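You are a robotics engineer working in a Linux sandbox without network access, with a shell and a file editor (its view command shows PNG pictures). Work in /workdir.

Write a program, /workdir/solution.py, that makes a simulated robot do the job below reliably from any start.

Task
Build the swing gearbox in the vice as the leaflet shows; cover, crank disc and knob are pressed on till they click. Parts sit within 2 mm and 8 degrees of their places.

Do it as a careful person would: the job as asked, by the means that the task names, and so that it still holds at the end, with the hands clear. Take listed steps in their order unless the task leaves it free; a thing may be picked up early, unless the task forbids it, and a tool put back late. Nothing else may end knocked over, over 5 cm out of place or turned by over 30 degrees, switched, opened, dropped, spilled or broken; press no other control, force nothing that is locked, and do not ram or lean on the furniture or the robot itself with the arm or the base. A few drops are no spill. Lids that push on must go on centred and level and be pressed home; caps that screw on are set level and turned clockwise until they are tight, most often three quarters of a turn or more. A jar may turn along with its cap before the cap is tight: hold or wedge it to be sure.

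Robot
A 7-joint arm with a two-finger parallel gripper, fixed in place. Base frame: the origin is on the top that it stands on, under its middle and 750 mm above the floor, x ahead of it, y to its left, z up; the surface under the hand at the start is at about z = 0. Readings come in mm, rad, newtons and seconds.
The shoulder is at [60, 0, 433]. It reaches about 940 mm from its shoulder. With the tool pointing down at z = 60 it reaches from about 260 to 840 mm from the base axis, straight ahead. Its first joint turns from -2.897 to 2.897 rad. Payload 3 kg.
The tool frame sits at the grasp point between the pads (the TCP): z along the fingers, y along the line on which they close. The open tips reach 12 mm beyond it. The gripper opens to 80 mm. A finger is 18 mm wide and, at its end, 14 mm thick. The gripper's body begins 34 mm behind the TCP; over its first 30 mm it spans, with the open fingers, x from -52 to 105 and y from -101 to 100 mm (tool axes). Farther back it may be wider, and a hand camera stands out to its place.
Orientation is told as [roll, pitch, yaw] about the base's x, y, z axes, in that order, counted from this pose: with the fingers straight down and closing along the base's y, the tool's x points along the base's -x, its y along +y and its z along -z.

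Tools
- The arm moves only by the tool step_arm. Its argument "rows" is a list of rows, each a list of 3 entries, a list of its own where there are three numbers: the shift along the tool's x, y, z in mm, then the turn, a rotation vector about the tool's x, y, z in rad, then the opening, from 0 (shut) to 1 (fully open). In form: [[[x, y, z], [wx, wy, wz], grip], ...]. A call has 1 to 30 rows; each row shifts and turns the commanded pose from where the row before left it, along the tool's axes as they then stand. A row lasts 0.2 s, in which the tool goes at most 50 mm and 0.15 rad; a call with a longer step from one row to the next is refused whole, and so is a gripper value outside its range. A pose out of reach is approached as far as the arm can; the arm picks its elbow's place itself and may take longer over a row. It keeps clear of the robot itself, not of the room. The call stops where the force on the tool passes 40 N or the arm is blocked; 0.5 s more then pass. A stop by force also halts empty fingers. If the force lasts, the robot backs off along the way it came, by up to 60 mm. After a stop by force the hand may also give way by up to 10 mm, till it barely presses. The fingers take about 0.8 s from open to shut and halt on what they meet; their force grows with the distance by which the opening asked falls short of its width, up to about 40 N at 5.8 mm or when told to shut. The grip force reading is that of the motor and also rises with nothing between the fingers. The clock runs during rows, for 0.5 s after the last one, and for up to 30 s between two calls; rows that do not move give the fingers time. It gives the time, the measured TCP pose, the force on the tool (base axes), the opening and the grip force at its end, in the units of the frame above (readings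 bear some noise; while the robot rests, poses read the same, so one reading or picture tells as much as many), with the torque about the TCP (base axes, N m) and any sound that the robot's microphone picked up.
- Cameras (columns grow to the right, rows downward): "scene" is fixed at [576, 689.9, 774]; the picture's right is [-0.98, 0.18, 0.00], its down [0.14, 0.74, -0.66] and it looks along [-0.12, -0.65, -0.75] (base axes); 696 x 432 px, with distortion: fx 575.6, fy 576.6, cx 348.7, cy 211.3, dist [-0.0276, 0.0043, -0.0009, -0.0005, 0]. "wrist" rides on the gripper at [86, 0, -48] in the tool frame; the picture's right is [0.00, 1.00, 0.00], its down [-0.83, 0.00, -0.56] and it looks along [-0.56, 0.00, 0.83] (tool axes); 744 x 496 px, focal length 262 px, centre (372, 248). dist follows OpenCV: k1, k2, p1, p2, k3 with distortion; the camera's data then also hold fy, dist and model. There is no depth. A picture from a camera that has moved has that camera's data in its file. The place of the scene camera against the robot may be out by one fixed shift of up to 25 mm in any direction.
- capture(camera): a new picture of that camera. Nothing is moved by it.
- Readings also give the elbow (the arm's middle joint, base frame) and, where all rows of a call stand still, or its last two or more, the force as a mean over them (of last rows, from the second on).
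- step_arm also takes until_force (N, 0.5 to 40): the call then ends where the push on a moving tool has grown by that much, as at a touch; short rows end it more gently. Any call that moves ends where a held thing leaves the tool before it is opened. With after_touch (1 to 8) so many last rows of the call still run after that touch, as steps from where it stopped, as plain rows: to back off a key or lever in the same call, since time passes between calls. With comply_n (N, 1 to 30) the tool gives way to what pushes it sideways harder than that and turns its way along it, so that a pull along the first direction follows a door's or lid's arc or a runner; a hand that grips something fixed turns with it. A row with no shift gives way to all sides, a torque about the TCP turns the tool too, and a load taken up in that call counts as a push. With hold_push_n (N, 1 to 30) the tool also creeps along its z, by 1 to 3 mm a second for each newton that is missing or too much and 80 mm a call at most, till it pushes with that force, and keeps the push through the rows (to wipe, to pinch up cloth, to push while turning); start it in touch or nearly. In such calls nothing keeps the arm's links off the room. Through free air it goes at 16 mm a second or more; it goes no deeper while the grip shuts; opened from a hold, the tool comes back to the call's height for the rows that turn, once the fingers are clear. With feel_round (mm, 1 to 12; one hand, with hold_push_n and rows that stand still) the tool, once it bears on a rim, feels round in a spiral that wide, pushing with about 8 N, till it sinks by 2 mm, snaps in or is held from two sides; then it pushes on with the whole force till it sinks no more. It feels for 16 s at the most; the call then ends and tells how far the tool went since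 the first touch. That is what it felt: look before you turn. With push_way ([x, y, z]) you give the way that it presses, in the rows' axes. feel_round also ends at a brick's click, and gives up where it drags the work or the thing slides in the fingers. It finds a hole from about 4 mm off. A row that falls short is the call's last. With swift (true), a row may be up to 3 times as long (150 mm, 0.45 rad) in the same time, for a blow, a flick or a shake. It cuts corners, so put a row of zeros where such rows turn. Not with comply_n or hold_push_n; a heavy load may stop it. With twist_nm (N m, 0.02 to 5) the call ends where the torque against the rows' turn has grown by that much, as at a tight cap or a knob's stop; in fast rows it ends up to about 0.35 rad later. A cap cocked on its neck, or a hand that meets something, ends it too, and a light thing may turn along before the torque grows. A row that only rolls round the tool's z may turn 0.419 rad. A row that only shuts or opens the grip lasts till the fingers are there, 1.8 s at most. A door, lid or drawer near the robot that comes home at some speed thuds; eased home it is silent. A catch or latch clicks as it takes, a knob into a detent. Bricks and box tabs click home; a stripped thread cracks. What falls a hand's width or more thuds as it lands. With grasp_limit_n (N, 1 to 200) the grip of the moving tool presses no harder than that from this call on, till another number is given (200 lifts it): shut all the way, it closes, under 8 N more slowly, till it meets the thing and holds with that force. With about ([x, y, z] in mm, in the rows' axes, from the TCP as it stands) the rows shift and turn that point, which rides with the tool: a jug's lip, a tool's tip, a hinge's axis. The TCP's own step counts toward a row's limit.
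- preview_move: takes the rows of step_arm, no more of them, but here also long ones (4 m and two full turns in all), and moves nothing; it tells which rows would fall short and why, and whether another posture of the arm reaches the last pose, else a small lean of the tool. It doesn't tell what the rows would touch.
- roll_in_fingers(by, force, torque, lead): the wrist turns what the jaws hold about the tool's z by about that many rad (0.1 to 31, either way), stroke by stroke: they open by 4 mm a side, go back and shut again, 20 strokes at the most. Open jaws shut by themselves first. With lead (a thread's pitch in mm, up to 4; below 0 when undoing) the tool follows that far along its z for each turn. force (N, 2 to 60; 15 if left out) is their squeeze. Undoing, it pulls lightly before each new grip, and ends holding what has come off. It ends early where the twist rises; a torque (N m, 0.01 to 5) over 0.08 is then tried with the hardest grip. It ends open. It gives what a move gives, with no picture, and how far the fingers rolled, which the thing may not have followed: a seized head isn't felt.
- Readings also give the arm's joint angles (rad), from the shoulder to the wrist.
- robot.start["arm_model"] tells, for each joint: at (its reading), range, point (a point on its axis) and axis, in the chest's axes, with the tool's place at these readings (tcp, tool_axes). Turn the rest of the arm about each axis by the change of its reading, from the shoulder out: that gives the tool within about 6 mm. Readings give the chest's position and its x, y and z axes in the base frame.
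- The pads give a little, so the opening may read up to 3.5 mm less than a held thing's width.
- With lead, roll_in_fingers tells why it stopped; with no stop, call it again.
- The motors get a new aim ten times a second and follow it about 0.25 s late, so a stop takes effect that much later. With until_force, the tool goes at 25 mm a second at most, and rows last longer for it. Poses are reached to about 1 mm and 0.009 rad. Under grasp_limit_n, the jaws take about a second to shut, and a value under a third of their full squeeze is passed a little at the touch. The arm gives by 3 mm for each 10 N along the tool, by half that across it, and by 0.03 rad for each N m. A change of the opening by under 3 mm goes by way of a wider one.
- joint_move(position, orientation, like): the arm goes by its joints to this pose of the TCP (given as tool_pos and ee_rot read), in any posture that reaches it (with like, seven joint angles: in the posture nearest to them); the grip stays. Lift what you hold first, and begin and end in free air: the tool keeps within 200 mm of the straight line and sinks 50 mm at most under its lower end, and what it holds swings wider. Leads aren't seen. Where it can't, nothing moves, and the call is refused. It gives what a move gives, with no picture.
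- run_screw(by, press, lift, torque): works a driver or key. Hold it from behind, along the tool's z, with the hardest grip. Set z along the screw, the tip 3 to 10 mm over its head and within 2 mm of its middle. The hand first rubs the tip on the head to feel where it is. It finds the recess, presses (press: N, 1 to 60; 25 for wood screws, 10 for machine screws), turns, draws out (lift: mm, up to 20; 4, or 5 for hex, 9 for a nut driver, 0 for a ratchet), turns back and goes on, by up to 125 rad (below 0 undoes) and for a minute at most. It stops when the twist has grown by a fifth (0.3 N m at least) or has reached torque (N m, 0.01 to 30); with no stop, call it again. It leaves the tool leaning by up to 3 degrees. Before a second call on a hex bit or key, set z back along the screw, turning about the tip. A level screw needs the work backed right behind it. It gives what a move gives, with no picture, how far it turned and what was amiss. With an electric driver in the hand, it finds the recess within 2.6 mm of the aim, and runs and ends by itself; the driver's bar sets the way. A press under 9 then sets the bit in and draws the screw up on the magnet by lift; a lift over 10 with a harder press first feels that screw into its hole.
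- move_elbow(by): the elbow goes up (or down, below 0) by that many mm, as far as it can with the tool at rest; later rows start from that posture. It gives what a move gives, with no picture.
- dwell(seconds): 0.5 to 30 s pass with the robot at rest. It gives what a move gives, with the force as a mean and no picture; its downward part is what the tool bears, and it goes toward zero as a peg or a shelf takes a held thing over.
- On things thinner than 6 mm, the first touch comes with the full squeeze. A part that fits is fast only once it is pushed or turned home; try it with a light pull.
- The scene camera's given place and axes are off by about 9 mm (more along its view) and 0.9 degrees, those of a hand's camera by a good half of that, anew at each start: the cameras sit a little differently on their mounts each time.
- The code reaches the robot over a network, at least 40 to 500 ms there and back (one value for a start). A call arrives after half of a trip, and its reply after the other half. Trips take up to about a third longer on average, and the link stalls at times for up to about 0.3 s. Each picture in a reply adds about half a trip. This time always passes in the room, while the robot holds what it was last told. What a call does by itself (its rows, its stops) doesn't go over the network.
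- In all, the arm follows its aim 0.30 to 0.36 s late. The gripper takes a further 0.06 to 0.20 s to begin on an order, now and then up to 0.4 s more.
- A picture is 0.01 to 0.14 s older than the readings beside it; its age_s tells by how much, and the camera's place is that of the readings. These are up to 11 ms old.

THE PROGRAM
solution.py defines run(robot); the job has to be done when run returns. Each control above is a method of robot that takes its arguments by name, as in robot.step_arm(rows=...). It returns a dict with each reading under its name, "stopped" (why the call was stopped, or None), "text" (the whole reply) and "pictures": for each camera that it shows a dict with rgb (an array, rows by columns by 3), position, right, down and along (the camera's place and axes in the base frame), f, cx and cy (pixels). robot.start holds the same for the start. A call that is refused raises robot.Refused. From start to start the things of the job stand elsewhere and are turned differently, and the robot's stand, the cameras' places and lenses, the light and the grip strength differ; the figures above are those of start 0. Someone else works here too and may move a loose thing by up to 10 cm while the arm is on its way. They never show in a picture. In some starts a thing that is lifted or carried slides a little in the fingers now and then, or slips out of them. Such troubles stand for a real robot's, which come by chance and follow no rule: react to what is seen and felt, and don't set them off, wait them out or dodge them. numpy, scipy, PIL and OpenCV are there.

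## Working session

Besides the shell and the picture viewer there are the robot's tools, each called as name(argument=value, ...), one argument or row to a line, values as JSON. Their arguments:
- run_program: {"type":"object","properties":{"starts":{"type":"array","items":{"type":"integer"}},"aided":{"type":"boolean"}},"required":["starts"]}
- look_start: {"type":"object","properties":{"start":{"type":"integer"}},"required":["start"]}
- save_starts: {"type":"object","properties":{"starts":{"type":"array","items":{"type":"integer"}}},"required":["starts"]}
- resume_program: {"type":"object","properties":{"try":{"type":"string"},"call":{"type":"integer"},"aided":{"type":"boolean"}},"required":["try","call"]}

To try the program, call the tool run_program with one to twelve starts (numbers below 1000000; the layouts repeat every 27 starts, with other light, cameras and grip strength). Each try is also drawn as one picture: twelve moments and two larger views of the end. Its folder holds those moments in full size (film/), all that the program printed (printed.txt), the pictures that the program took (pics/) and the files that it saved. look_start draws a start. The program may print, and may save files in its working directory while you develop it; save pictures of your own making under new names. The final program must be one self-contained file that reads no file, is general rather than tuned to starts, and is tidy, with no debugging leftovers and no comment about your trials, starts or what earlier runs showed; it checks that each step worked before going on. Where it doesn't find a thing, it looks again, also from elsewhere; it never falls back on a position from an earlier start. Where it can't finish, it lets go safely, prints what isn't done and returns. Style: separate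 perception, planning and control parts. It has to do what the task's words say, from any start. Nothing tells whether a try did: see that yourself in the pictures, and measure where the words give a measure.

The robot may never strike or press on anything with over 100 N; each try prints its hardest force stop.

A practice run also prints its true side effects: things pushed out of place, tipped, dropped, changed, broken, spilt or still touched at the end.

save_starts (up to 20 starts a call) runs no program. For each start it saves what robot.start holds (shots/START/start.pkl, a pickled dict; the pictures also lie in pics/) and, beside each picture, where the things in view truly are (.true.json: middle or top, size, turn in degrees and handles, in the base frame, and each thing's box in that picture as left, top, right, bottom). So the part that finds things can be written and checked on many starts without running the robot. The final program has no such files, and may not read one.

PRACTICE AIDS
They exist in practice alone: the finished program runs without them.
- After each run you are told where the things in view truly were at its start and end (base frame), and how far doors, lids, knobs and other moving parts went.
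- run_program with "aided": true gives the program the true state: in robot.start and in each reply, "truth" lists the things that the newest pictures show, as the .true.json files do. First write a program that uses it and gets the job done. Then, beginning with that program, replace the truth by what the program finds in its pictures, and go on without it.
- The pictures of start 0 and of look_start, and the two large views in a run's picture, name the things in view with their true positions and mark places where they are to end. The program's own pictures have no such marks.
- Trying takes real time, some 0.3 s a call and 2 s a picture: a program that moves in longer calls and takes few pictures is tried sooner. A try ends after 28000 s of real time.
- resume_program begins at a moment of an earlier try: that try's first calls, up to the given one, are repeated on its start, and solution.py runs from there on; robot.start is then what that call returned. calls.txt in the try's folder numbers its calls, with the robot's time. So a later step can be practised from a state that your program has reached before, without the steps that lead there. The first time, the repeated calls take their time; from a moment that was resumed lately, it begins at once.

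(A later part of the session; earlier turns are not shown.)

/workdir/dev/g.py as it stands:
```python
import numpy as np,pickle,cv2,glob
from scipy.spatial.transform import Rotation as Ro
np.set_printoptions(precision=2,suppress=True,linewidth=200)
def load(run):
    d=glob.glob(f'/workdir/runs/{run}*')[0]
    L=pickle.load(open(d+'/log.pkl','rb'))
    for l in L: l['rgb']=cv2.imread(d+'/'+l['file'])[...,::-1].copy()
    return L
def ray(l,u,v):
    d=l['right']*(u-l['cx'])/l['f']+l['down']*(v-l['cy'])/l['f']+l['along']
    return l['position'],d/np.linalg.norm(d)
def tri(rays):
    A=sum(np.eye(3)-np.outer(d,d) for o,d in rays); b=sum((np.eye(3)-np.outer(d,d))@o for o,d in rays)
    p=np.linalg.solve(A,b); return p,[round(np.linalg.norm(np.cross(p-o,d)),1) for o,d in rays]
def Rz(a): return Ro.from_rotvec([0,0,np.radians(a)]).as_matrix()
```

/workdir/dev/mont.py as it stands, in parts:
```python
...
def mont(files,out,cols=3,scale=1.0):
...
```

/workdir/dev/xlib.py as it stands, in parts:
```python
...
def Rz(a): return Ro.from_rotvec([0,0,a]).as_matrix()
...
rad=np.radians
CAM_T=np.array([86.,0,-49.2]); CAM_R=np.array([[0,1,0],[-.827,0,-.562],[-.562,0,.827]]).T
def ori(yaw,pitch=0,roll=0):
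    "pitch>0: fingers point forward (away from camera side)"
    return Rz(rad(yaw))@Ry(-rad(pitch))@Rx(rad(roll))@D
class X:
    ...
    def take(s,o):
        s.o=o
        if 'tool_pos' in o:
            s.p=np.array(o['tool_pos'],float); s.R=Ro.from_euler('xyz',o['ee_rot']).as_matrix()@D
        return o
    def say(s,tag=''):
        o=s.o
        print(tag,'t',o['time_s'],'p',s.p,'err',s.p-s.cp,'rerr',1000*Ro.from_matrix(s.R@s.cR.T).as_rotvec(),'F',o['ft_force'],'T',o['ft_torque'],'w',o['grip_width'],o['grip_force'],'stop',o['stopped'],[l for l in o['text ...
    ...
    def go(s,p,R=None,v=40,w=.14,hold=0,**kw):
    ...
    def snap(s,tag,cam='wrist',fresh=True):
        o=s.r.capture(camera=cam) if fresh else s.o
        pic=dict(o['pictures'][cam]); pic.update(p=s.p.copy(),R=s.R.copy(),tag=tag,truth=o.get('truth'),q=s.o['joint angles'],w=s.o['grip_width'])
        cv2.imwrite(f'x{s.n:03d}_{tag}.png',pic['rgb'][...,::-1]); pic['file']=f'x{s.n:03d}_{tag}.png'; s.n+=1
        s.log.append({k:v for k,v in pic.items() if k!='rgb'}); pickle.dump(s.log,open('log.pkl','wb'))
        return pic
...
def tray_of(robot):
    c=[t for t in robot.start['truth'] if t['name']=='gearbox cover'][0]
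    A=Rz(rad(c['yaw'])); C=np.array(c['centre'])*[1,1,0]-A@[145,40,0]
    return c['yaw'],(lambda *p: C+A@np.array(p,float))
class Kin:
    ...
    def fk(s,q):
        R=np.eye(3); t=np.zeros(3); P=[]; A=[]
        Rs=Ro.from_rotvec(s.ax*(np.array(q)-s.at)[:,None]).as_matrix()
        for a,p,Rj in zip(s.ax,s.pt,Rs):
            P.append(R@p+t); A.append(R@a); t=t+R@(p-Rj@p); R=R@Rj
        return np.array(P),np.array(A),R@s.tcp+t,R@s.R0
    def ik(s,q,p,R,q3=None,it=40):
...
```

```bash
cd /workdir; cat >> dev/xlib.py <<'E'
def spheres(K,q):
    P,A,p,R=K.fk(q)
    S=[(P[2],70),(P[3]+60*A[3],80),(P[3]-60*A[3],80),(P[4],85),(P[6]-110*A[6],90)]
    S+=[(P[4]-t*A[4],70) for t in(180,240,300)]+[(P[4]-t*A[4]+70*A[5],65) for t in(0,60,120,180)]
    return np.array([c for c,r in S]),np.array([r for c,r in S])
def shelf_gap(K,q,T):
    c,r=spheres(K,q); n=T(0,1,0)-T(0,0,0); dy=70-(c-T(0,0,0))@n; dz=612-c[:,2]
    return (np.where((dy>0)|(dz>0),np.hypot(np.maximum(dy,0),np.maximum(dz,0)),np.maximum(dy,dz))-r).min()
def posture(x,p,R):
    K=x.K; best=None; az=np.arctan2(p[1],p[0]); yaw=np.arctan2(-R[0,1],R[1,1])
    for q3 in np.arange(-1.2,1.21,.3):
        q7=(az-yaw+.785+np.pi)%(2*np.pi)-np.pi-.785
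        q=K.ik([az-q3,.5,q3,2.1,0,.7,q7],p,R,q3)
        if np.linalg.norm(K.fk(q)[2]-p)>1: continue
        m=min((q-K.rng[:,0]).min(),(K.rng[:,1]-q).min()); g=shelf_gap(K,q,x.T)
        c=abs(q3)+max(0,70-g)/10+10*max(0,.3-m)
        if best is None or c<best[0]: best=(c,q,g,m)
    return best
def jgo(x,p,R):
    p=np.array(p,float); c,q,g,m=posture(x,p,R); print('posture',q,g,m)
    assert g>15 and m>0
    x.take(x.r.joint_move(position=p.tolist(),orientation=Ro.from_matrix(R@D).as_euler('xyz').tolist(),like=q.tolist())); x.cp,x.cR=p,R
    x.say('jgo'); print(x.o['joint angles'])
    if x.o['stopped']: raise RuntimeError(x.o['text'])
def vpose(target,dist,R,px=(0,0)):
    d=R@CAM_R@np.array([px[0]/262.,px[1]/262.,1]); d/=np.linalg.norm(d)
    return np.array(target)-dist*d-R@CAM_T
def sgo(x,p,R=None,**kw):
    R=x.cR if R is None else R
    q=np.array(x.o['joint angles']); rv=Ro.from_matrix(x.cR.T@R).as_rotvec(); g=1e9; m=9
    for t in np.linspace(0,1,12):
        q=x.K.ik(q,x.cp+t*(p-x.cp),x.cR@Ro.from_rotvec(t*rv).as_matrix()); g=min(g,shelf_gap(x.K,q,x.T)); m=min(m,(q-x.K.rng[:,0]).min(),(x.K.rng[:,1]-q).min())
    assert g>10 and m>0,(g,m,q)
    return x.go(p,R,**kw)
def setup(robot,grip=1.):
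    x=X(robot,grip); x.ty,x.T=tray_of(robot); x.K=Kin(robot.start['arm_model']); return x,x.ty,x.T
def jview(x,target,dist,R,tag,px=(0,0),zs=150):
    p=vpose(target,dist,R,px)
    if x.cp[2]<zs-1: sgo(x,np.r_[x.cp[:2],zs])
    jgo(x,np.r_[p[:2],max(zs,p[2])],R); sgo(x,p,R,hold=1); x.say(tag); return x.snap(tag)
E
cat > dev/e1.py <<'E'
def run(robot):
    x,ty,T=setup(robot)
    print(robot.preview_move(rows=[[[0,0,20],[0,0,0],1]])['text'])
    jgo(x,T(0,0,250),ori(ty+93,15)); print(x.o['text'])
    L=T(21,295,0); A=Rz(rad(ty+3))
    for u,h,d in[(-130,.72,150),(0,.72,150),(130,.72,150),(140,.45,140),(40,.45,140),(-50,.45,140),(-140,.45,140),(-130,.2,140),(0,.2,140),(120,.2,140)]:
        R=ori(ty+93,28 if h>.3 else 22)
        p=vpose(L+A@[u,-96+141*h,265*h],d,R,(0,-20))
        jgo(x,p,R) if 0 else sgo(x,p,R,hold=1,v=25)
        x.say('leaf'); x.snap('leaf'); print(shelf_gap(x.K,x.o['joint angles'],T))
E
python - <<'E'
import sys; sys.path.insert(0,'dev')
from xlib import *
st=pickle.load(open('shots/4/start.pkl','rb')); K=Kin(st['arm_model'])
for l in pickle.load(open('runs/004_start4/log.pkl','rb')): print(l['tag'],shelf_gap(K,l['q'],lambda *p:np.array(p)+[500,215,0]))
E
cat dev/xlib.py dev/e1.py > solution.py
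```

```text
leaf -17.55392882461919
leaf -23.74893856878876
leaf -23.818161726243034
leaf -23.402274575036436
leaf -22.891746058459532
leaf -23.060110517968425
leaf -23.06298709499196
leaf -23.326747049072495
leaf -18.93916926064972
top -25.644169013487314
housing -4.033906319724423
housing -8.588462116737404
cover 89.23885305319729
parts -3.1754032886829293
```

run_program(
  starts=[16],
  aided=true,
)

```text
start 16: the program crashed; ended at 4 s after 2 calls; force stops 0; side effects: none; picture: runs/006_start16/film.png
truly, at the start (base frame, mm): thrust washer middle [385.0, -88.0, 20.0], turned -45.0 degrees; crank gear middle [555.0, 6.0, 21.0], turned -19.0 degrees; clutch shaft middle [428.0, -46.0, 42.0], turned -45.0 degrees; worm wheel middle [396.0, 7.0, 20.0], turned -45.0 degrees; clutch spring middle [467.0, -7.0, 20.0], turned -45.0 degrees; gearbox cover middle [636.0, -205.0, 21.0], turned -45.0 degrees; crank disc middle [504.0, -254.0, 19.0], turned -57.0 degrees; pull knob middle [436.0, -158.0, 19.0], turned 10.0 degrees; gearbox housing middle [511.0, -136.0, 35.0], turned -45.0 degrees; gearbox tray middle [506.0, -131.0, 11.0], turned -45.0 degrees; gearbox leaflet middle [729.0, 63.0, 133.0], turned -42.0 degrees
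truly, at the end (base frame, mm): thrust washer middle [385.0, -88.0, 20.0], turned -45.0 degrees; crank gear middle [555.0, 6.0, 21.0], turned -19.0 degrees; clutch shaft middle [428.0, -46.0, 42.0], turned -45.0 degrees; worm wheel middle [396.0, 7.0, 20.0], turned -45.0 degrees; clutch spring middle [467.0, -7.0, 20.0], turned -45.0 degrees; gearbox cover middle [636.0, -205.0, 21.0], turned -45.0 degrees; crank disc middle [504.0, -254.0, 19.0], turned -57.0 degrees; pull knob middle [436.0, -158.0, 19.0], turned 10.0 degrees; gearbox housing middle [511.0, -136.0, 35.0], turned -45.0 degrees; gearbox tray middle [506.0, -131.0, 11.0], turned -45.0 degrees; gearbox leaflet middle [729.0, 63.0, 133.0], turned -42.0 degrees
every row is in reach
posture [-1.54  0.16  1.2   2.58  0.24  0.41 -1.4 ] 57.72056990298185 0.45345514883048166
jgo t 3.6 p [ 505.3 -130.7  249.9] err [ 0.11  0.05 -0.1 ] rerr [ 3.67 -0.71  0.76] F [-0.3, 0.2, -0.1] T [-0.02, 0.03, -0.01] w 79.9 0.1 stop None []
[-1.559, 0.166, 1.215, 2.583, 0.23, 0.414, -1.4]
time_s: 3.6
tool_pos: [505.3, -130.7, 249.9]
ee_rot: [0.002, -0.265, 0.838]
ft_force: [-0.3, 0.2, -0.1]
ft_torque: [-0.02, 0.03, -0.01]
grip_width: 79.9
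grip_force: 0.1
joint angles: [-1.559, 0.166, 1.215, 2.583, 0.23, 0.414, -1.4]
elbow: [138.0, -77.3, 739.9]
chest position: [-0.0, 0.1, 433.0]
chest axes: [[1.0, 0.0, 0.0], [0.0, 1.0, 0.0], [0.0, 0.0, 1.0]]
Traceback (most recent call last):
  File "solution.py", line 126, in run
    jgo(x,p,R) if 0 else sgo(x,p,R,hold=1,v=25)
                         ~~~^^^^^^^^^^^^^^^^^^^
  File "solution.py", line 110, in sgo
    assert g>10 and m>0,(g,m,q)
           ^^^^^^^^^^^^
AssertionError: (np.float64(-49.133157892899526), np.float64(0.4518707536764124), array([-0.72,  0.39,  0.91,  2.39,  0.13,  0.13, -0.86]))
```

```bash
cd /workdir; python - <<'E'
import sys; sys.path.insert(0,'dev')
from xlib import *
class O: pass
for s,C,ty in[(16,[505.6,-130.8,0],-45),(15,[470,95,0],-135),(20,[435,60,0],-135)]:
  st=pickle.load(open(f'shots/{s}/start.pkl','rb')); x=O(); x.K=Kin(st['arm_model']); T=x.T=lambda *p:np.array(C)+Rz(rad(ty))@p
  L=T(21,295,0); A=Rz(rad(ty+3))
  for u,h,d in[(-130,.72,150),(0,.72,150),(130,.72,150),(140,.45,140),(40,.45,140),(-50,.45,140),(-140,.45,140),(-130,.2,140),(0,.2,140),(120,.2,140)]:
    o=[]
    for yaw,pit in[(93,45),(93,60),(70,50),(115,50)]:
        R=ori(ty+yaw,pit); p=vpose(L+A@[u,-96+141*h,265*h],d,R,(0,-100)); b=posture(x,p,R)
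        o.append((round(b[2]),round(float(b[3]),2),round(float(b[1][2]),1)) if b else None)
    print(s,u,h,o)
E
```

```text
16 -130 0.72 [(-60, 0.66, 1.2), (-11, 0.67, 1.2), (-19, -0.05, 1.2), (-38, 0.73, 1.2)]
16 0 0.72 [(78, 0.68, 1.2), (11, 0.76, 1.2), (95, 0.66, 1.2), (41, 0.7, 1.2)]
16 130 0.72 [(78, 0.52, 1.2), (98, 0.48, 1.2), (95, 0.57, 0.9), (59, 0.45, 1.2)]
16 140 0.45 [(155, 0.31, 1.2), (84, 0.68, 0.9), (171, 0.54, 0.9), (78, 0.56, 0.9)]
16 40 0.45 [(155, 0.33, 1.2), (60, 0.89, 0.9), (171, 0.28, 1.2), (143, 0.39, 1.2)]
16 -50 0.45 [(155, 0.33, 1.2), (135, 0.41, 1.2), (64, -0.01, 0.9), (163, 0.41, 1.2)]
16 -140 0.45 [(33, 0.27, 1.2), (107, 0.28, 1.2), (60, -0.22, 0.9), (-23, 0.72, 0.9)]
16 -130 0.2 [(53, 0.53, 0.9), (74, 0.58, 0.6), (135, -0.32, 0.9), (51, 0.72, 0.9)]
16 0 0.2 [(54, 0.65, 0.9), (92, 0.9, 0.6), (48, 0.39, 0.6), (103, 0.71, 0.9)]
16 120 0.2 [(130, 0.57, 0.9), (72, 0.86, 0.3), (237, 0.38, 0.9), (83, 0.67, 0.6)]
15 -130 0.72 [(78, 0.62, -1.2), (78, -0.22, -1.2), (95, 0.65, -1.2), (95, 0.63, -1.2)]
15 0 0.72 [(41, 0.42, -1.2), (26, -0.84, -1.2), (46, 0.25, -1.2), (27, -0.08, -1.2)]
15 130 0.72 [(-72, -0.0, 1.2), (-29, -0.68, 0.0), (-21, -0.22, -1.2), (-28, -0.1, 0.0)]
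15 140 0.45 [(66, -0.09, -1.2), (-18, -0.86, -0.0), (19, -0.7, -1.2), (84, -0.67, -1.2)]
15 40 0.45 [(89, 0.15, -1.2), (41, -1.04, -0.9), (26, -0.34, -0.9), (79, 0.22, -1.2)]
15 -50 0.45 [(155, 0.34, -1.2), (209, 0.26, -1.2), (171, 0.36, -1.2), (149, 0.38, -1.2)]
15 -140 0.45 [(155, 0.32, -1.2), (189, 0.15, -1.2), (171, 0.38, -1.2), (171, 0.32, -1.2)]
15 -130 0.2 [(189, 0.49, -0.9), (53, 0.01, 1.2), (176, 0.16, -0.9), (114, -0.02, -0.6)]
15 0 0.2 [(158, 0.17, -0.9), (74, -1.03, -0.6), (238, -0.21, -1.2), (131, -0.33, -0.9)]
15 120 0.2 [(106, -0.15, -0.9), (40, -1.23, -0.6), (168, -0.19, -1.2), (24, -0.11, -0.9)]
20 -130 0.72 [(78, 0.67, -1.2), (55, -0.53, -1.2), (95, 0.65, -1.2), (57, 0.65, -1.2)]
20 0 0.72 [(-64, -0.07, 0.0), (-25, -0.55, 0.0), (14, 0.0, -1.2), (13, -0.16, -1.2)]
20 130 0.72 [(-72, -0.09, 1.2), (-27, -0.77, 0.0), (-41, -0.26, 0.0), (-32, -0.18, -0.6)]
20 140 0.45 [(45, -0.22, -1.2), (112, -1.12, 1.2), (-33, -0.56, -0.0), (56, -0.8, -1.2)]
20 40 0.45 [(81, 0.04, -1.2), (12, -0.95, -0.6), (47, -0.4, -1.2), (101, -0.54, -1.2)]
20 -50 0.45 [(88, 0.25, -1.2), (53, -0.96, -0.9), (44, -0.22, -0.9), (113, 0.28, -1.2)]
20 -140 0.45 [(155, 0.33, -1.2), (205, 0.36, -1.2), (171, 0.39, -1.2), (171, 0.39, -1.2)]
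20 -130 0.2 [(180, 0.37, -0.9), (103, -0.01, 1.2), (238, 0.05, -1.2), (53, 0.14, 1.2)]
20 0 0.2 [(140, 0.04, -0.9), (229, -0.27, -1.2), (76, -0.6, -0.9), (110, -0.46, -0.9)]
20 120 0.2 [(76, -0.28, -0.9), (-33, -0.53, 0.9), (-30, -0.19, 1.2), (17, -0.03, -0.9)]
```

```bash
cd /workdir; cat > dev/e1.py <<'E'
def calviews(x,ty,T):
    az=np.degrees(np.arctan2(*T(0,0,0)[1::-1]))
    for tg,d,yaw,pit,px in[((0,-20,20),260,0,-15,(0,0)),((0,-20,20),230,-70,0,(0,-60)),((0,-20,20),230,70,0,(0,-60)),((-100,0,20),170,130,-10,(0,-60)),((100,0,20),150,0,0,(0,-100))]:
        try: jview(x,T(*tg),d,ori(az+yaw,pit),'cal',px,zs=120)
        except AssertionError as e: print('skip',e)
    return az
def run(robot):
    x,ty,T=setup(robot); tr={t['name'].split()[1]:t for t in robot.start['truth']}
    if ty==-45:
        jgo(x,T(0,0,220),ori(ty+80,35))
        L=T(21,295,0); A=Rz(rad(ty+3))
        for u,h,d,yw in[(-70,.45,140,100),(0,.72,150,70),(40,.45,140,93),(140,.45,140,93),(120,.2,140,93)]:
            R=ori(ty+yw,45 if h>.3 else 35)
            p=vpose(L+A@[u,-96+141*h,265*h],d,R,(0,-100 if h>.3 else -60))
            jgo(x,p-R[:,2]*50,R); sgo(x,p,R,hold=1,v=25)
            x.say('leaf'); x.snap('leaf'); sgo(x,p-R[:,2]*50,R)
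        return
    az=calviews(x,ty,T)
    def close(name,yaws,zt,d,pit=0,px=(0,0)):
        c=np.array(tr[name]['centre']); c[2]=zt
        for yw in yaws:
            try: jview(x,c,d,ori(ty+yw,pit),name,px,zs=120)
            except AssertionError as e: print('skip',e)
    if tr['disc']['tilt']>100:
        close('disc',[180,0],12,64); close('disc',[180],12,55,0,(0,-150))
    elif tr['gear']['tilt']>100:
        close('gear',[180,240,300],15,75); close('gear',[120],15,90);close('knob',[180],29,75,0,(0,-170))
        close('shaft',[180],45,75); close('spring',[180],20,75); close('wheel',[180],20,65); close('washer',[180],20,75); close('cover',[90,180],22,110)
    else:
        close('disc',[0,-90],12,64); close('gear',[-60,-90],20,70); close('gear',[-90],41,45,0,(0,-170))
        close('cover',[0],22,75); close('shaft',[-90],70,40,0,(0,-170)); 
        jview(x,T(0,0,30),100,ori(ty-90,0),'housing',(0,-170))
        jview(x,T(0,0,30),115,ori(ty-90,0),'housing',(0,-40))
        jview(x,T(0,0,50),110,ori(ty-90,5),'housing',(0,0))
E
cat dev/xlib.py dev/e1.py > solution.py
```

```text
(no output)
```

run_program(
  starts=[16,11,25,12],
  aided=true,
)

```text
start 16: the program crashed; ended at 4 s after 1 calls; force stops 0; side effects: none; picture: runs/007_start16/film.png
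truly, at the start (base frame, mm): thrust washer middle [385.0, -88.0, 20.0], turned -45.0 degrees; crank gear middle [555.0, 6.0, 21.0], turned -19.0 degrees; clutch shaft middle [428.0, -46.0, 42.0], turned -45.0 degrees; worm wheel middle [396.0, 7.0, 20.0], turned -45.0 degrees; clutch spring middle [467.0, -7.0, 20.0], turned -45.0 degrees; gearbox cover middle [636.0, -205.0, 21.0], turned -45.0 degrees; crank disc middle [504.0, -254.0, 19.0], turned -57.0 degrees; pull knob middle [436.0, -158.0, 19.0], turned 10.0 degrees; gearbox housing middle [511.0, -136.0, 35.0], turned -45.0 degrees; gearbox tray middle [506.0, -131.0, 11.0], turned -45.0 degrees; gearbox leaflet middle [729.0, 63.0, 133.0], turned -42.0 degrees
truly, at the end (base frame, mm): thrust washer middle [385.0, -88.0, 20.0], turned -45.0 degrees; crank gear middle [555.0, 6.0, 21.0], turned -19.0 degrees; clutch shaft middle [428.0, -46.0, 42.0], turned -45.0 degrees; worm wheel middle [396.0, 7.0, 20.0], turned -45.0 degrees; clutch spring middle [467.0, -7.0, 20.0], turned -45.0 degrees; gearbox cover middle [636.0, -205.0, 21.0], turned -45.0 degrees; crank disc middle [504.0, -254.0, 19.0], turned -57.0 degrees; pull knob middle [436.0, -158.0, 19.0], turned 10.0 degrees; gearbox housing middle [511.0, -136.0, 35.0], turned -45.0 degrees; gearbox tray middle [506.0, -131.0, 11.0], turned -45.0 degrees; gearbox leaflet middle [729.0, 63.0, 133.0], turned -42.0 degrees
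posture [-0.92  0.18  0.6   2.55  1.41  0.39 -2.27] 71.46661550762346 0.48473536547883844
jgo t 3.9 p [ 505.  -131.4  219.9] err [-0.19 -0.65 -0.1 ] rerr [-0.12 -2.69 -0.01] F [-0.3, 0.2, -0.1] T [-0.02, 0.03, -0.01] w 79.9 0.1 stop None []
[-0.887, 0.173, 0.564, 2.552, 1.412, 0.403, -2.281]
posture [-1.19  0.66  1.2   2.38  0.69  0.15 -1.82] 10.755619051456549 0.6533089727832566
Traceback (most recent call last):
  File "solution.py", line 132, in run
    jgo(x,p-R[:,2]*50,R); sgo(x,p,R,hold=1,v=25)
    ~~~^^^^^^^^^^^^^^^^^
  File "solution.py", line 98, in jgo
    assert g>15 and m>0
           ^^^^^^^^^^^^
AssertionError

start 11: the program ran to its end; ended at 41 s after 27 calls; force stops 2, the hardest at 40 N; side effects: gear tray is still touched; picture: runs/007_start11/film.png
truly, at the start (base frame, mm): thrust washer middle [583.0, 286.0, 20.0], turned -135.0 degrees; crank gear middle [651.0, 53.0, 21.0], turned -125.0 degrees; clutch shaft middle [626.0, 244.0, 42.0], turned -135.0 degrees; worm wheel middle [679.0, 276.0, 20.0], turned -135.0 degrees; clutch spring middle [665.0, 205.0, 20.0], turned -135.0 degrees; gearbox cover middle [467.0, 35.0, 21.0], turned -135.0 degrees; crank disc middle [430.0, 239.0, 6.0], turned 141.0 degrees; pull knob middle [369.0, 32.0, 24.0], turned 151.0 degrees; gearbox housing middle [535.0, 160.0, 35.0], turned -135.0 degrees; gearbox tray middle [541.0, 166.0, 11.0], turned -135.0 degrees
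truly, at the end (base frame, mm): thrust washer middle [583.0, 286.0, 19.0], turned -135.0 degrees; crank gear middle [651.0, 53.0, 21.0], turned -125.0 degrees; clutch shaft middle [626.0, 244.0, 42.0], turned -135.0 degrees; worm wheel middle [679.0, 276.0, 20.0], turned -135.0 degrees; clutch spring middle [665.0, 205.0, 19.0], turned -135.0 degrees; crank disc middle [430.0, 239.0, 6.0], turned 141.0 degrees; pull knob middle [369.0, 32.0, 23.0], turned 151.0 degrees; gearbox housing middle [535.0, 160.0, 35.0], turned -135.0 degrees; gearbox tray middle [541.0, 166.0, 11.0], turned -135.0 degrees; gearbox leaflet middle [754.0, -66.0, 133.0], turned -134.0 degrees
stop None []
[0.431, 0.614, 0.026, 2.11, -0.489, 0.365, -1.662]
cal t 15.9 p [576.2 260.1 123. ] err [ 0.18  0.26 -0.32] rerr [ 0.29  0.45 -0.21] F [0.3, 0.0, -0.1] T [-0.03, 0.0, -0.01] w 80.0 0.0 stop None []
posture [ 0.62  0.49 -0.3   2.42  0.51  0.29 -0.44] 99.57148437048903 0.6160399103072338
jgo t 18.7 p [520.  110.  120.3] err [ 0.25 -0.18  0.3 ] rerr [-1.32 -2.5   1.72] F [-0.2, 0.0, 0.2] T [-0.01, 0.02, -0.03] w 80.0 0.0 stop None []
[0.635, 0.49, -0.311, 2.421, 0.527, 0.286, -0.449]
cal t 19.8 p [520.  109.9 117.2] err [ 0.25 -0.28  0.43] rerr [-2.57 -1.84  4.72] F [0.5, -0.5, -0.5] T [0.02, 0.0, -0.03] w 80.0 0.1 stop None []
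posture [ 0.59  0.48 -0.    2.39  0.    0.27 -0.19] 112.63703908751657 0.6467402035826049
jgo t 22.7 p [465.8 274.4 119.9] err [ 0.42  0.02 -0.1 ] rerr [-3.54 -0.7  -1.4 ] F [1.0, 0.4, -0.7] T [0.04, -0.02, 0.02] w 80.0 0.1 stop None []
[0.595, 0.482, 0.0, 2.388, -0.012, 0.272, -0.178]
STOP stopped in row 4: the force on the tool passed its limit at 40 N (the readings are from after the stop); the commanded pose is now the measured one
disc t 24.3 p [464.4 274.2  20.3] err [0. 0. 0.] rerr [0. 0. 0.] F [-1.1, 1.0, 0.4] T [-0.01, 0.03, 0.03] w 80.0 0.1 stop stopped in row 4: the force on the tool passed its limit at 40 N (the readings are from after the stop); the commanded pose is now the measured one []
posture [ 0.55  0.35 -0.    2.7   0.    0.09 -3.38] 110.84028651835484 0.2670332390907335
jgo t 31.0 p [394.6 203.3 119.7] err [-0.02 -0.32 -0.3 ] rerr [2.83 0.   3.2 ] F [0.8, -0.5, 0.3] T [0.01, 0.0, -0.01] w 80.0 0.2 stop None []
[0.485, 0.351, 0.035, 2.698, -0.112, 0.091, -3.302]
STOP stopped in row 4: the force on the tool passed its limit at 40 N (the readings are from after the stop); the commanded pose is now the measured one
disc t 32.5 p [394.7 203.9  20.4] err [0. 0. 0.] rerr [0. 0. 0.] F [0.3, 1.6, 0.3] T [-0.02, -0.03, 0.02] w 80.0 0.0 stop stopped in row 4: the force on the tool passed its limit at 40 N (the readings are from after the stop); the commanded pose is now the measured one []
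posture [ 0.61  0.53 -0.    2.28  0.    0.33 -0.18] 112.94010533936972 0.7529642130006451
jgo t 39.4 p [487.3 296.5 120.4] err [-0.52 -0.32  0.4 ] rerr [ 1.41  1.41 -0.4 ] F [0.2, -0.3, -0.3] T [0.0, -0.02, -0.03] w 80.0 0.0 stop None []
[0.616, 0.529, -0.009, 2.286, 0.016, 0.328, -0.19]
disc t 40.9 p [486.9 296.5  20.3] err [-0.92 -0.32  2.66] rerr [0.  0.  1.6] F [-0.1, 0.3, 1.3] T [0.0, -0.06, 0.04] w 80.0 0.1 stop None []

start 25: the program ran to its end; ended at 73 s after 59 calls; force stops 1, the hardest at 40 N; side effects: none; picture: runs/007_start25/film.png
truly, at the start (base frame, mm): thrust washer middle [583.0, 286.0, 20.0], turned -135.0 degrees; crank gear middle [586.0, 419.0, 11.0], turned 35.0 degrees; clutch shaft middle [626.0, 244.0, 42.0], turned -135.0 degrees; worm wheel middle [679.0, 276.0, 20.0], turned -135.0 degrees; clutch spring middle [665.0, 205.0, 20.0], turned -135.0 degrees; gearbox cover middle [467.0, 35.0, 21.0], turned -135.0 degrees; crank disc middle [617.0, 109.0, 21.0], turned -22.0 degrees; pull knob middle [530.0, 236.0, 19.0], turned 67.0 degrees; gearbox housing middle [535.0, 160.0, 35.0], turned -135.0 degrees; gearbox tray middle [541.0, 166.0, 11.0], turned -135.0 degrees
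truly, at the end (base frame, mm): thrust washer middle [583.0, 286.0, 20.0], turned -135.0 degrees; crank gear middle [586.0, 419.0, 11.0], turned 35.0 degrees; clutch shaft middle [626.0, 244.0, 42.0], turned -135.0 degrees; worm wheel middle [679.0, 276.0, 20.0], turned -135.0 degrees; clutch spring middle [665.0, 205.0, 20.0], turned -135.0 degrees; gearbox cover middle [467.0, 35.0, 21.0], turned -135.0 degrees; crank disc middle [617.0, 109.0, 21.0], turned -22.0 degrees; pull knob middle [530.0, 236.0, 19.0], turned 67.0 degrees; gearbox housing middle [535.0, 160.0, 35.0], turned -135.0 degrees; gearbox tray middle [541.0, 166.0, 11.0], turned -135.0 degrees; gearbox leaflet middle [717.0, -72.0, 133.0], turned -137.0 degrees; blue work shorts middle [272.0, -209.0, 29.0], its own corners (two of the hem, then the upper outer ends) [[216.0, -217.0, 2.0], [291.0, -278.0, 1.0], [291.0, -285.0, 35.0], [211.0, -271.0, 1.0]], the middle of its top edge [343.0, -264.0, 55.0], 24% lying open
2] T [-0.02, -0.01, 0.02] w 80.3 0.1 stop None []
posture [ 0.62  0.88 -0.3   1.63  0.37  0.69 -0.64] 88.70852008102437 0.8501268783404559
jgo t 52.5 p [696.2 235.9 120.3] err [ 0.2 -0.1  0.3] rerr [ 1.42  1.41 -1.4 ] F [0.4, 0.0, -0.3] T [0.03, -0.01, 0.06] w 80.3 0.2 stop None []
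[0.579, 0.867, -0.251, 1.634, 0.309, 0.679, -0.611]
STOP stopped in row 4: the force on the tool passed its limit at 40 N (the readings are from after the stop); the commanded pose is now the measured one
spring t 54.0 p [695.8 236.7  36.1] err [0. 0. 0.] rerr [0. 0. 0.] F [-0.6, 0.7, 0.0] T [0.01, 0.05, 0.01] w 80.3 0.0 stop stopped in row 4: the force on the tool passed its limit at 40 N (the readings are from after the stop); the commanded pose is now the measured one []
posture [ 0.44  0.97  0.    1.39 -0.    0.78 -0.34] 70.53595262203109 0.7537026432417013
jgo t 56.8 p [714.1 310.8 119.4] err [ 0.12 -0.18 -0.6 ] rerr [-4.95 -0.7  -1.39] F [0.4, 0.1, 0.2] T [0.02, 0.0, -0.01] w 80.3 0.0 stop None []
[0.442, 0.976, 0.002, 1.386, -0.009, 0.782, -0.333]
wheel t 58.3 p [714.7 309.8  25.4] err [ 0.72 -1.18  0.84] rerr [ 0.   0.  -1.4] F [-0.2, 0.8, 3.3] T [0.07, 0.09, 0.02] w 80.2 0.1 stop None []
posture [ 0.52  0.75  0.    1.83  0.    0.56 -0.27] 82.7661132436665 0.977403955113059
jgo t 61.3 p [613.9 317.4 120. ] err [-0.1  0.4  0. ] rerr [-2.83 -2.83 -0.4 ] F [0.3, -0.1, -0.4] T [-0.02, 0.0, 0.02] w 80.3 0.1 stop None []
[0.501, 0.75, 0.019, 1.829, -0.031, 0.562, -0.243]
washer t 62.8 p [615.  316.1  31.2] err [ 1.   -0.9  -1.63] rerr [-2.83  0.   -0.4 ] F [0.1, -0.2, -0.2] T [-0.02, 0.01, -0.02] w 80.3 0.0 stop None []
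posture [ 0.47  0.42 -0.3   2.56  0.62  0.21  0.36] 73.80319741671914 0.473926249815416
jgo t 66.4 p [483.8  17.9 119.8] err [-0.29 -0.01 -0.2 ] rerr [ 4.24  1.41 -1.61] F [-0.3, 1.0, 0.2] T [0.02, 0.03, -0.02] w 80.3 0.1 stop None []
[0.438, 0.421, -0.278, 2.566, 0.595, 0.206, 0.386]
cover t 67.7 p [485.1  16.8  64.2] err [ 1.01 -1.11  0.42] rerr [-0.    2.83  1.4 ] F [0.5, -0.4, -0.9] T [-0.02, -0.01, 0.03] w 80.3 0.1 stop None []
posture [ 0.54  0.43 -0.3   2.56  0.62  0.21 -1.12] 89.19986751413637 0.48172276233551026
jgo t 71.8 p [483.5  51.9 120.3] err [-0.59 -0.19  0.3 ] rerr [ 2.83 -0.   -1.4 ] F [1.1, 0.1, 0.4] T [-0.02, -0.01, 0.04] w 80.3 0.1 stop None []
[0.564, 0.429, -0.316, 2.553, 0.646, 0.22, -1.141]
cover t 73.1 p [483.5  52.6  63.3] err [-0.59  0.51 -0.48] rerr [ 1.42  1.41 -3.4 ] F [-0.9, -0.9, -0.4] T [0.02, 0.0, 0.0] w 80.3 0.1 stop None []

start 12: the program crashed; ended at 68 s after 53 calls; force stops 1, the hardest at 40 N; side effects: none; picture: runs/007_start12/film.png
truly, at the start (base frame, mm): thrust washer middle [335.0, 210.0, 20.0], turned 0.0 degrees; crank gear middle [468.0, 112.0, 21.0], turned 116.0 degrees; clutch shaft middle [335.0, 270.0, 42.0], turned 0.0 degrees; worm wheel middle [275.0, 285.0, 20.0], turned 0.0 degrees; clutch spring middle [335.0, 325.0, 20.0], turned 0.0 degrees; gearbox cover middle [595.0, 305.0, 21.0], turned 0.0 degrees; crank disc middle [570.0, 114.0, 8.0], turned 82.0 degrees; pull knob middle [485.0, 379.0, 11.0], turned 142.0 degrees; gearbox housing middle [458.0, 265.0, 35.0], turned 0.0 degrees; gearbox leaflet middle [508.0, 537.0, 133.0], turned 2.0 degrees; gearbox tray middle [450.0, 265.0, 11.0], turned 0.0 degrees
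truly, at the end (base frame, mm): thrust washer middle [335.0, 210.0, 20.0], turned 0.0 degrees; crank gear middle [468.0, 112.0, 21.0], turned 116.0 degrees; clutch shaft middle [335.0, 270.0, 42.0], turned 0.0 degrees; worm wheel middle [275.0, 285.0, 20.0], turned 0.0 degrees; clutch spring middle [335.0, 325.0, 20.0], turned 0.0 degrees; gearbox cover middle [595.0, 305.0, 21.0], turned 0.0 degrees; crank disc middle [570.0, 114.0, 8.0], turned 82.0 degrees; pull knob middle [485.0, 379.0, 11.0], turned 142.0 degrees; gearbox housing middle [458.0, 265.0, 35.0], turned 0.0 degrees; gearbox tray middle [450.0, 265.0, 11.0], turned 0.0 degrees; gearbox leaflet middle [508.0, 537.0, 133.0], turned 2.0 degrees
 [-0.85  0.8  -0.83] rerr [ 0.  2. -2.] F [0.6, 0.4, 1.1] T [-0.03, 0.01, 0.04] w 80.2 0.0 stop None []
posture [ 1.15  0.34 -0.3   2.77  1.12  0.11  1.32] 50.381905392303366 0.2690496443688346
jgo t 55.3 p [335.6 184.5 119.6] err [ 0.6  -0.35 -0.4 ] rerr [ 2.   2.  -3.2] F [0.1, 0.9, -0.4] T [0.04, 0.01, -0.01] w 80.2 0.1 stop None []
[1.15, 0.342, -0.304, 2.765, 1.126, 0.113, 1.314]
shaft t 56.7 p [333.7 185.3  60.7] err [-1.3   0.45 -0.09] rerr [ 2.   2.  -0.2] F [0.7, 0.6, 0.1] T [0.01, -0.02, -0.02] w 80.2 0.0 stop None []
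posture [ 0.81  0.32 -0.3   2.59  0.37  0.26  1.74] 69.0886400697348 0.3412096436742891
jgo t 60.0 p [450.  180.4 150.1] err [ 0.   -0.73  0.1 ] rerr [ 0.   4.  -2.2] F [0.2, 0.4, 0.3] T [0.03, -0.01, 0.0] w 80.2 0.1 stop None []
[0.81, 0.318, -0.302, 2.592, 0.374, 0.265, 1.731]
housing t 61.4 p [451.  182.4  81. ] err [1.   1.27 0.22] rerr [ 2.   2.  -2.2] F [-0.2, 0.1, 0.3] T [-0.03, 0.03, 0.05] w 80.2 0.0 stop None []
posture [ 0.9   0.35 -0.3   2.52  0.36  0.3   1.84] 47.3775066194991 0.23899975576601684
jgo t 64.0 p [450.3 228.3 149.9] err [ 0.3  -0.24 -0.1 ] rerr [ 0.   2.  -2.2] F [-0.3, -0.5, -0.5] T [0.0, -0.01, 0.04] w 80.2 0.1 stop None []
[0.909, 0.358, -0.312, 2.522, 0.374, 0.3, 1.829]
housing t 65.4 p [450.4 227.8  84. ] err [ 0.4  -0.74 -0.58] rerr [ 0.   2.  -2.2] F [0.6, 0.0, 0.7] T [0.01, 0.0, -0.01] w 80.2 0.0 stop None []
posture [ 1.27  0.44 -0.6   2.46  0.47  0.41  1.84] 32.47638591629115 0.23979096224115715
jgo t 68.3 p [449.8 244.6 150.2] err [-0.2   0.04  0.2 ] rerr [ 2.27  4.98 -3.63] F [0.7, -0.1, 0.7] T [-0.01, 0.01, -0.03] w 80.2 0.1 stop None []
[1.283, 0.45, -0.614, 2.456, 0.49, 0.417, 1.822]
Traceback (most recent call last):
  File "solution.py", line 151, in run
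    jview(x,T(0,0,50),110,ori(ty-90,5),'housing',(0,0))
    ~~~~~^^^^^^^^^^^^^^^^^^^^^^^^^^^^^^^^^^^^^^^^^^^^^^
  File "solution.py", line 117, in jview
    jgo(x,np.r_[p[:2],max(zs,p[2])],R); sgo(x,p,R,hold=1); x.say(tag); return x.snap(tag)
                                        ~~~^^^^^^^^^^^^^^
  File "solution.py", line 110, in sgo
    assert g>10 and m>0,(g,m,q)
           ^^^^^^^^^^^^
AssertionError: (np.float64(8.873290081756338), np.float64(0.2540773583129923), array([ 1.14,  0.6 , -0.44,  2.39,  0.63,  0.31,  1.72]))
```

```bash
cd /workdir; grep -B3 -A1 STOP runs/007_start12/printed.txt | cut -c1-200; ls runs/007_start{11,25,12}/x*; cat > dev/crop.py <<'E'
import sys; sys.path.insert(0,'/workdir/dev')
from g import *; from mont import mont
def proj(l,p):
    d=np.asarray(p,float)-l['position']; return np.stack([l['cx']+l['f']*(d@l['right'])/(d@l['along']),l['cy']+l['f']*(d@l['down'])/(d@l['along'])],-1)
def crop(l,c,h=70,s=4,gamma=1.):
    u,v=int(c[0]),int(c[1]); im=cv2.copyMakeBorder(l['rgb'][...,::-1],300,300,300,300,0)[v+300-h:v+300+h,u+300-h:u+300+h]
    im=(255*(im/255.)**gamma).astype(np.uint8)
    im=cv2.resize(im,None,fx=s,fy=s,interpolation=cv2.INTER_CUBIC); cv2.putText(im,f"{l.get('file')} {u-h},{v-h} x{s}",(3,14),0,.5,(0,255,255),1); return im
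E
python - <<'E'
import sys; sys.path.insert(0,'dev')
from crop import *
out={}
for r in('007_start11','007_start25','007_start12'):
    for l in load(r):
        t=[t for t in l['truth'] if t['name'].split()[1]==l['tag']]
        if t: 
            big=l['tag'] in('gear','shaft','cover','housing')
            out.setdefault(big,[]).append(crop(l,proj(l,t[0]['centre']),*((125,2) if big else (62,4)),gamma=.5 if l['tag']=='disc' else .8))
mont(out[False],'v/a.png',3); mont(out[True],'v/b.png',4)
E
```

```text
posture [0.2  0.62 0.   2.1  0.   0.42 0.2 ] 146.34636317770855 0.9367625376009858
jgo t 24.0 p [619.8 113.6 120.1] err [-0.23 -0.4   0.1 ] rerr [ 2. -3. -3.] F [0.1, 0.1, 0.2] T [0.03, -0.03, -0.02] w 80.2 0.0 stop None []
[0.201, 0.616, 0.0, 2.103, 0.002, 0.419, 0.202]
STOP stopped in row 4: the force on the tool passed its limit at 40 N (the readings are from after the stop); the commanded pose is now the measured one
disc t 25.5 p [620.6 113.8  25.2] err [0. 0. 0.] rerr [0. 0. 0.] F [0.1, 0.4, 1.4] T [0.09, 0.01, 0.07] w 80.2 0.0 stop stopped in row 4: the force on the tool passed its limit at 40 N (the readings a
runs/007_start11/x000_cal.png
runs/007_start11/x001_cal.png
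runs/007_start11/x002_cal.png
runs/007_start11/x003_cal.png
runs/007_start11/x004_cal.png
runs/007_start11/x005_disc.png
runs/007_start11/x006_disc.png
runs/007_start11/x007_disc.png
runs/007_start12/x000_cal.png
runs/007_start12/x001_cal.png
runs/007_start12/x002_cal.png
runs/007_start12/x003_cal.png
runs/007_start12/x004_cal.png
runs/007_start12/x005_disc.png
runs/007_start12/x006_disc.png
runs/007_start12/x007_gear.png
runs/007_start12/x008_gear.png
runs/007_start12/x009_gear.png
runs/007_start12/x010_cover.png
runs/007_start12/x011_shaft.png
runs/007_start12/x012_housing.png
runs/007_start12/x013_housing.png
runs/007_start25/x000_cal.png
runs/007_start25/x001_cal.png
runs/007_start25/x002_cal.png
runs/007_start25/x003_cal.png
runs/007_start25/x004_cal.png
runs/007_start25/x005_gear.png
runs/007_start25/x006_gear.png
runs/007_start25/x007_gear.png
runs/007_start25/x008_gear.png
runs/007_start25/x009_knob.png
runs/007_start25/x010_shaft.png
runs/007_start25/x011_spring.png
runs/007_start25/x012_wheel.png
runs/007_start25/x013_washer.png
runs/007_start25/x014_cover.png
runs/007_start25/x015_cover.png
```

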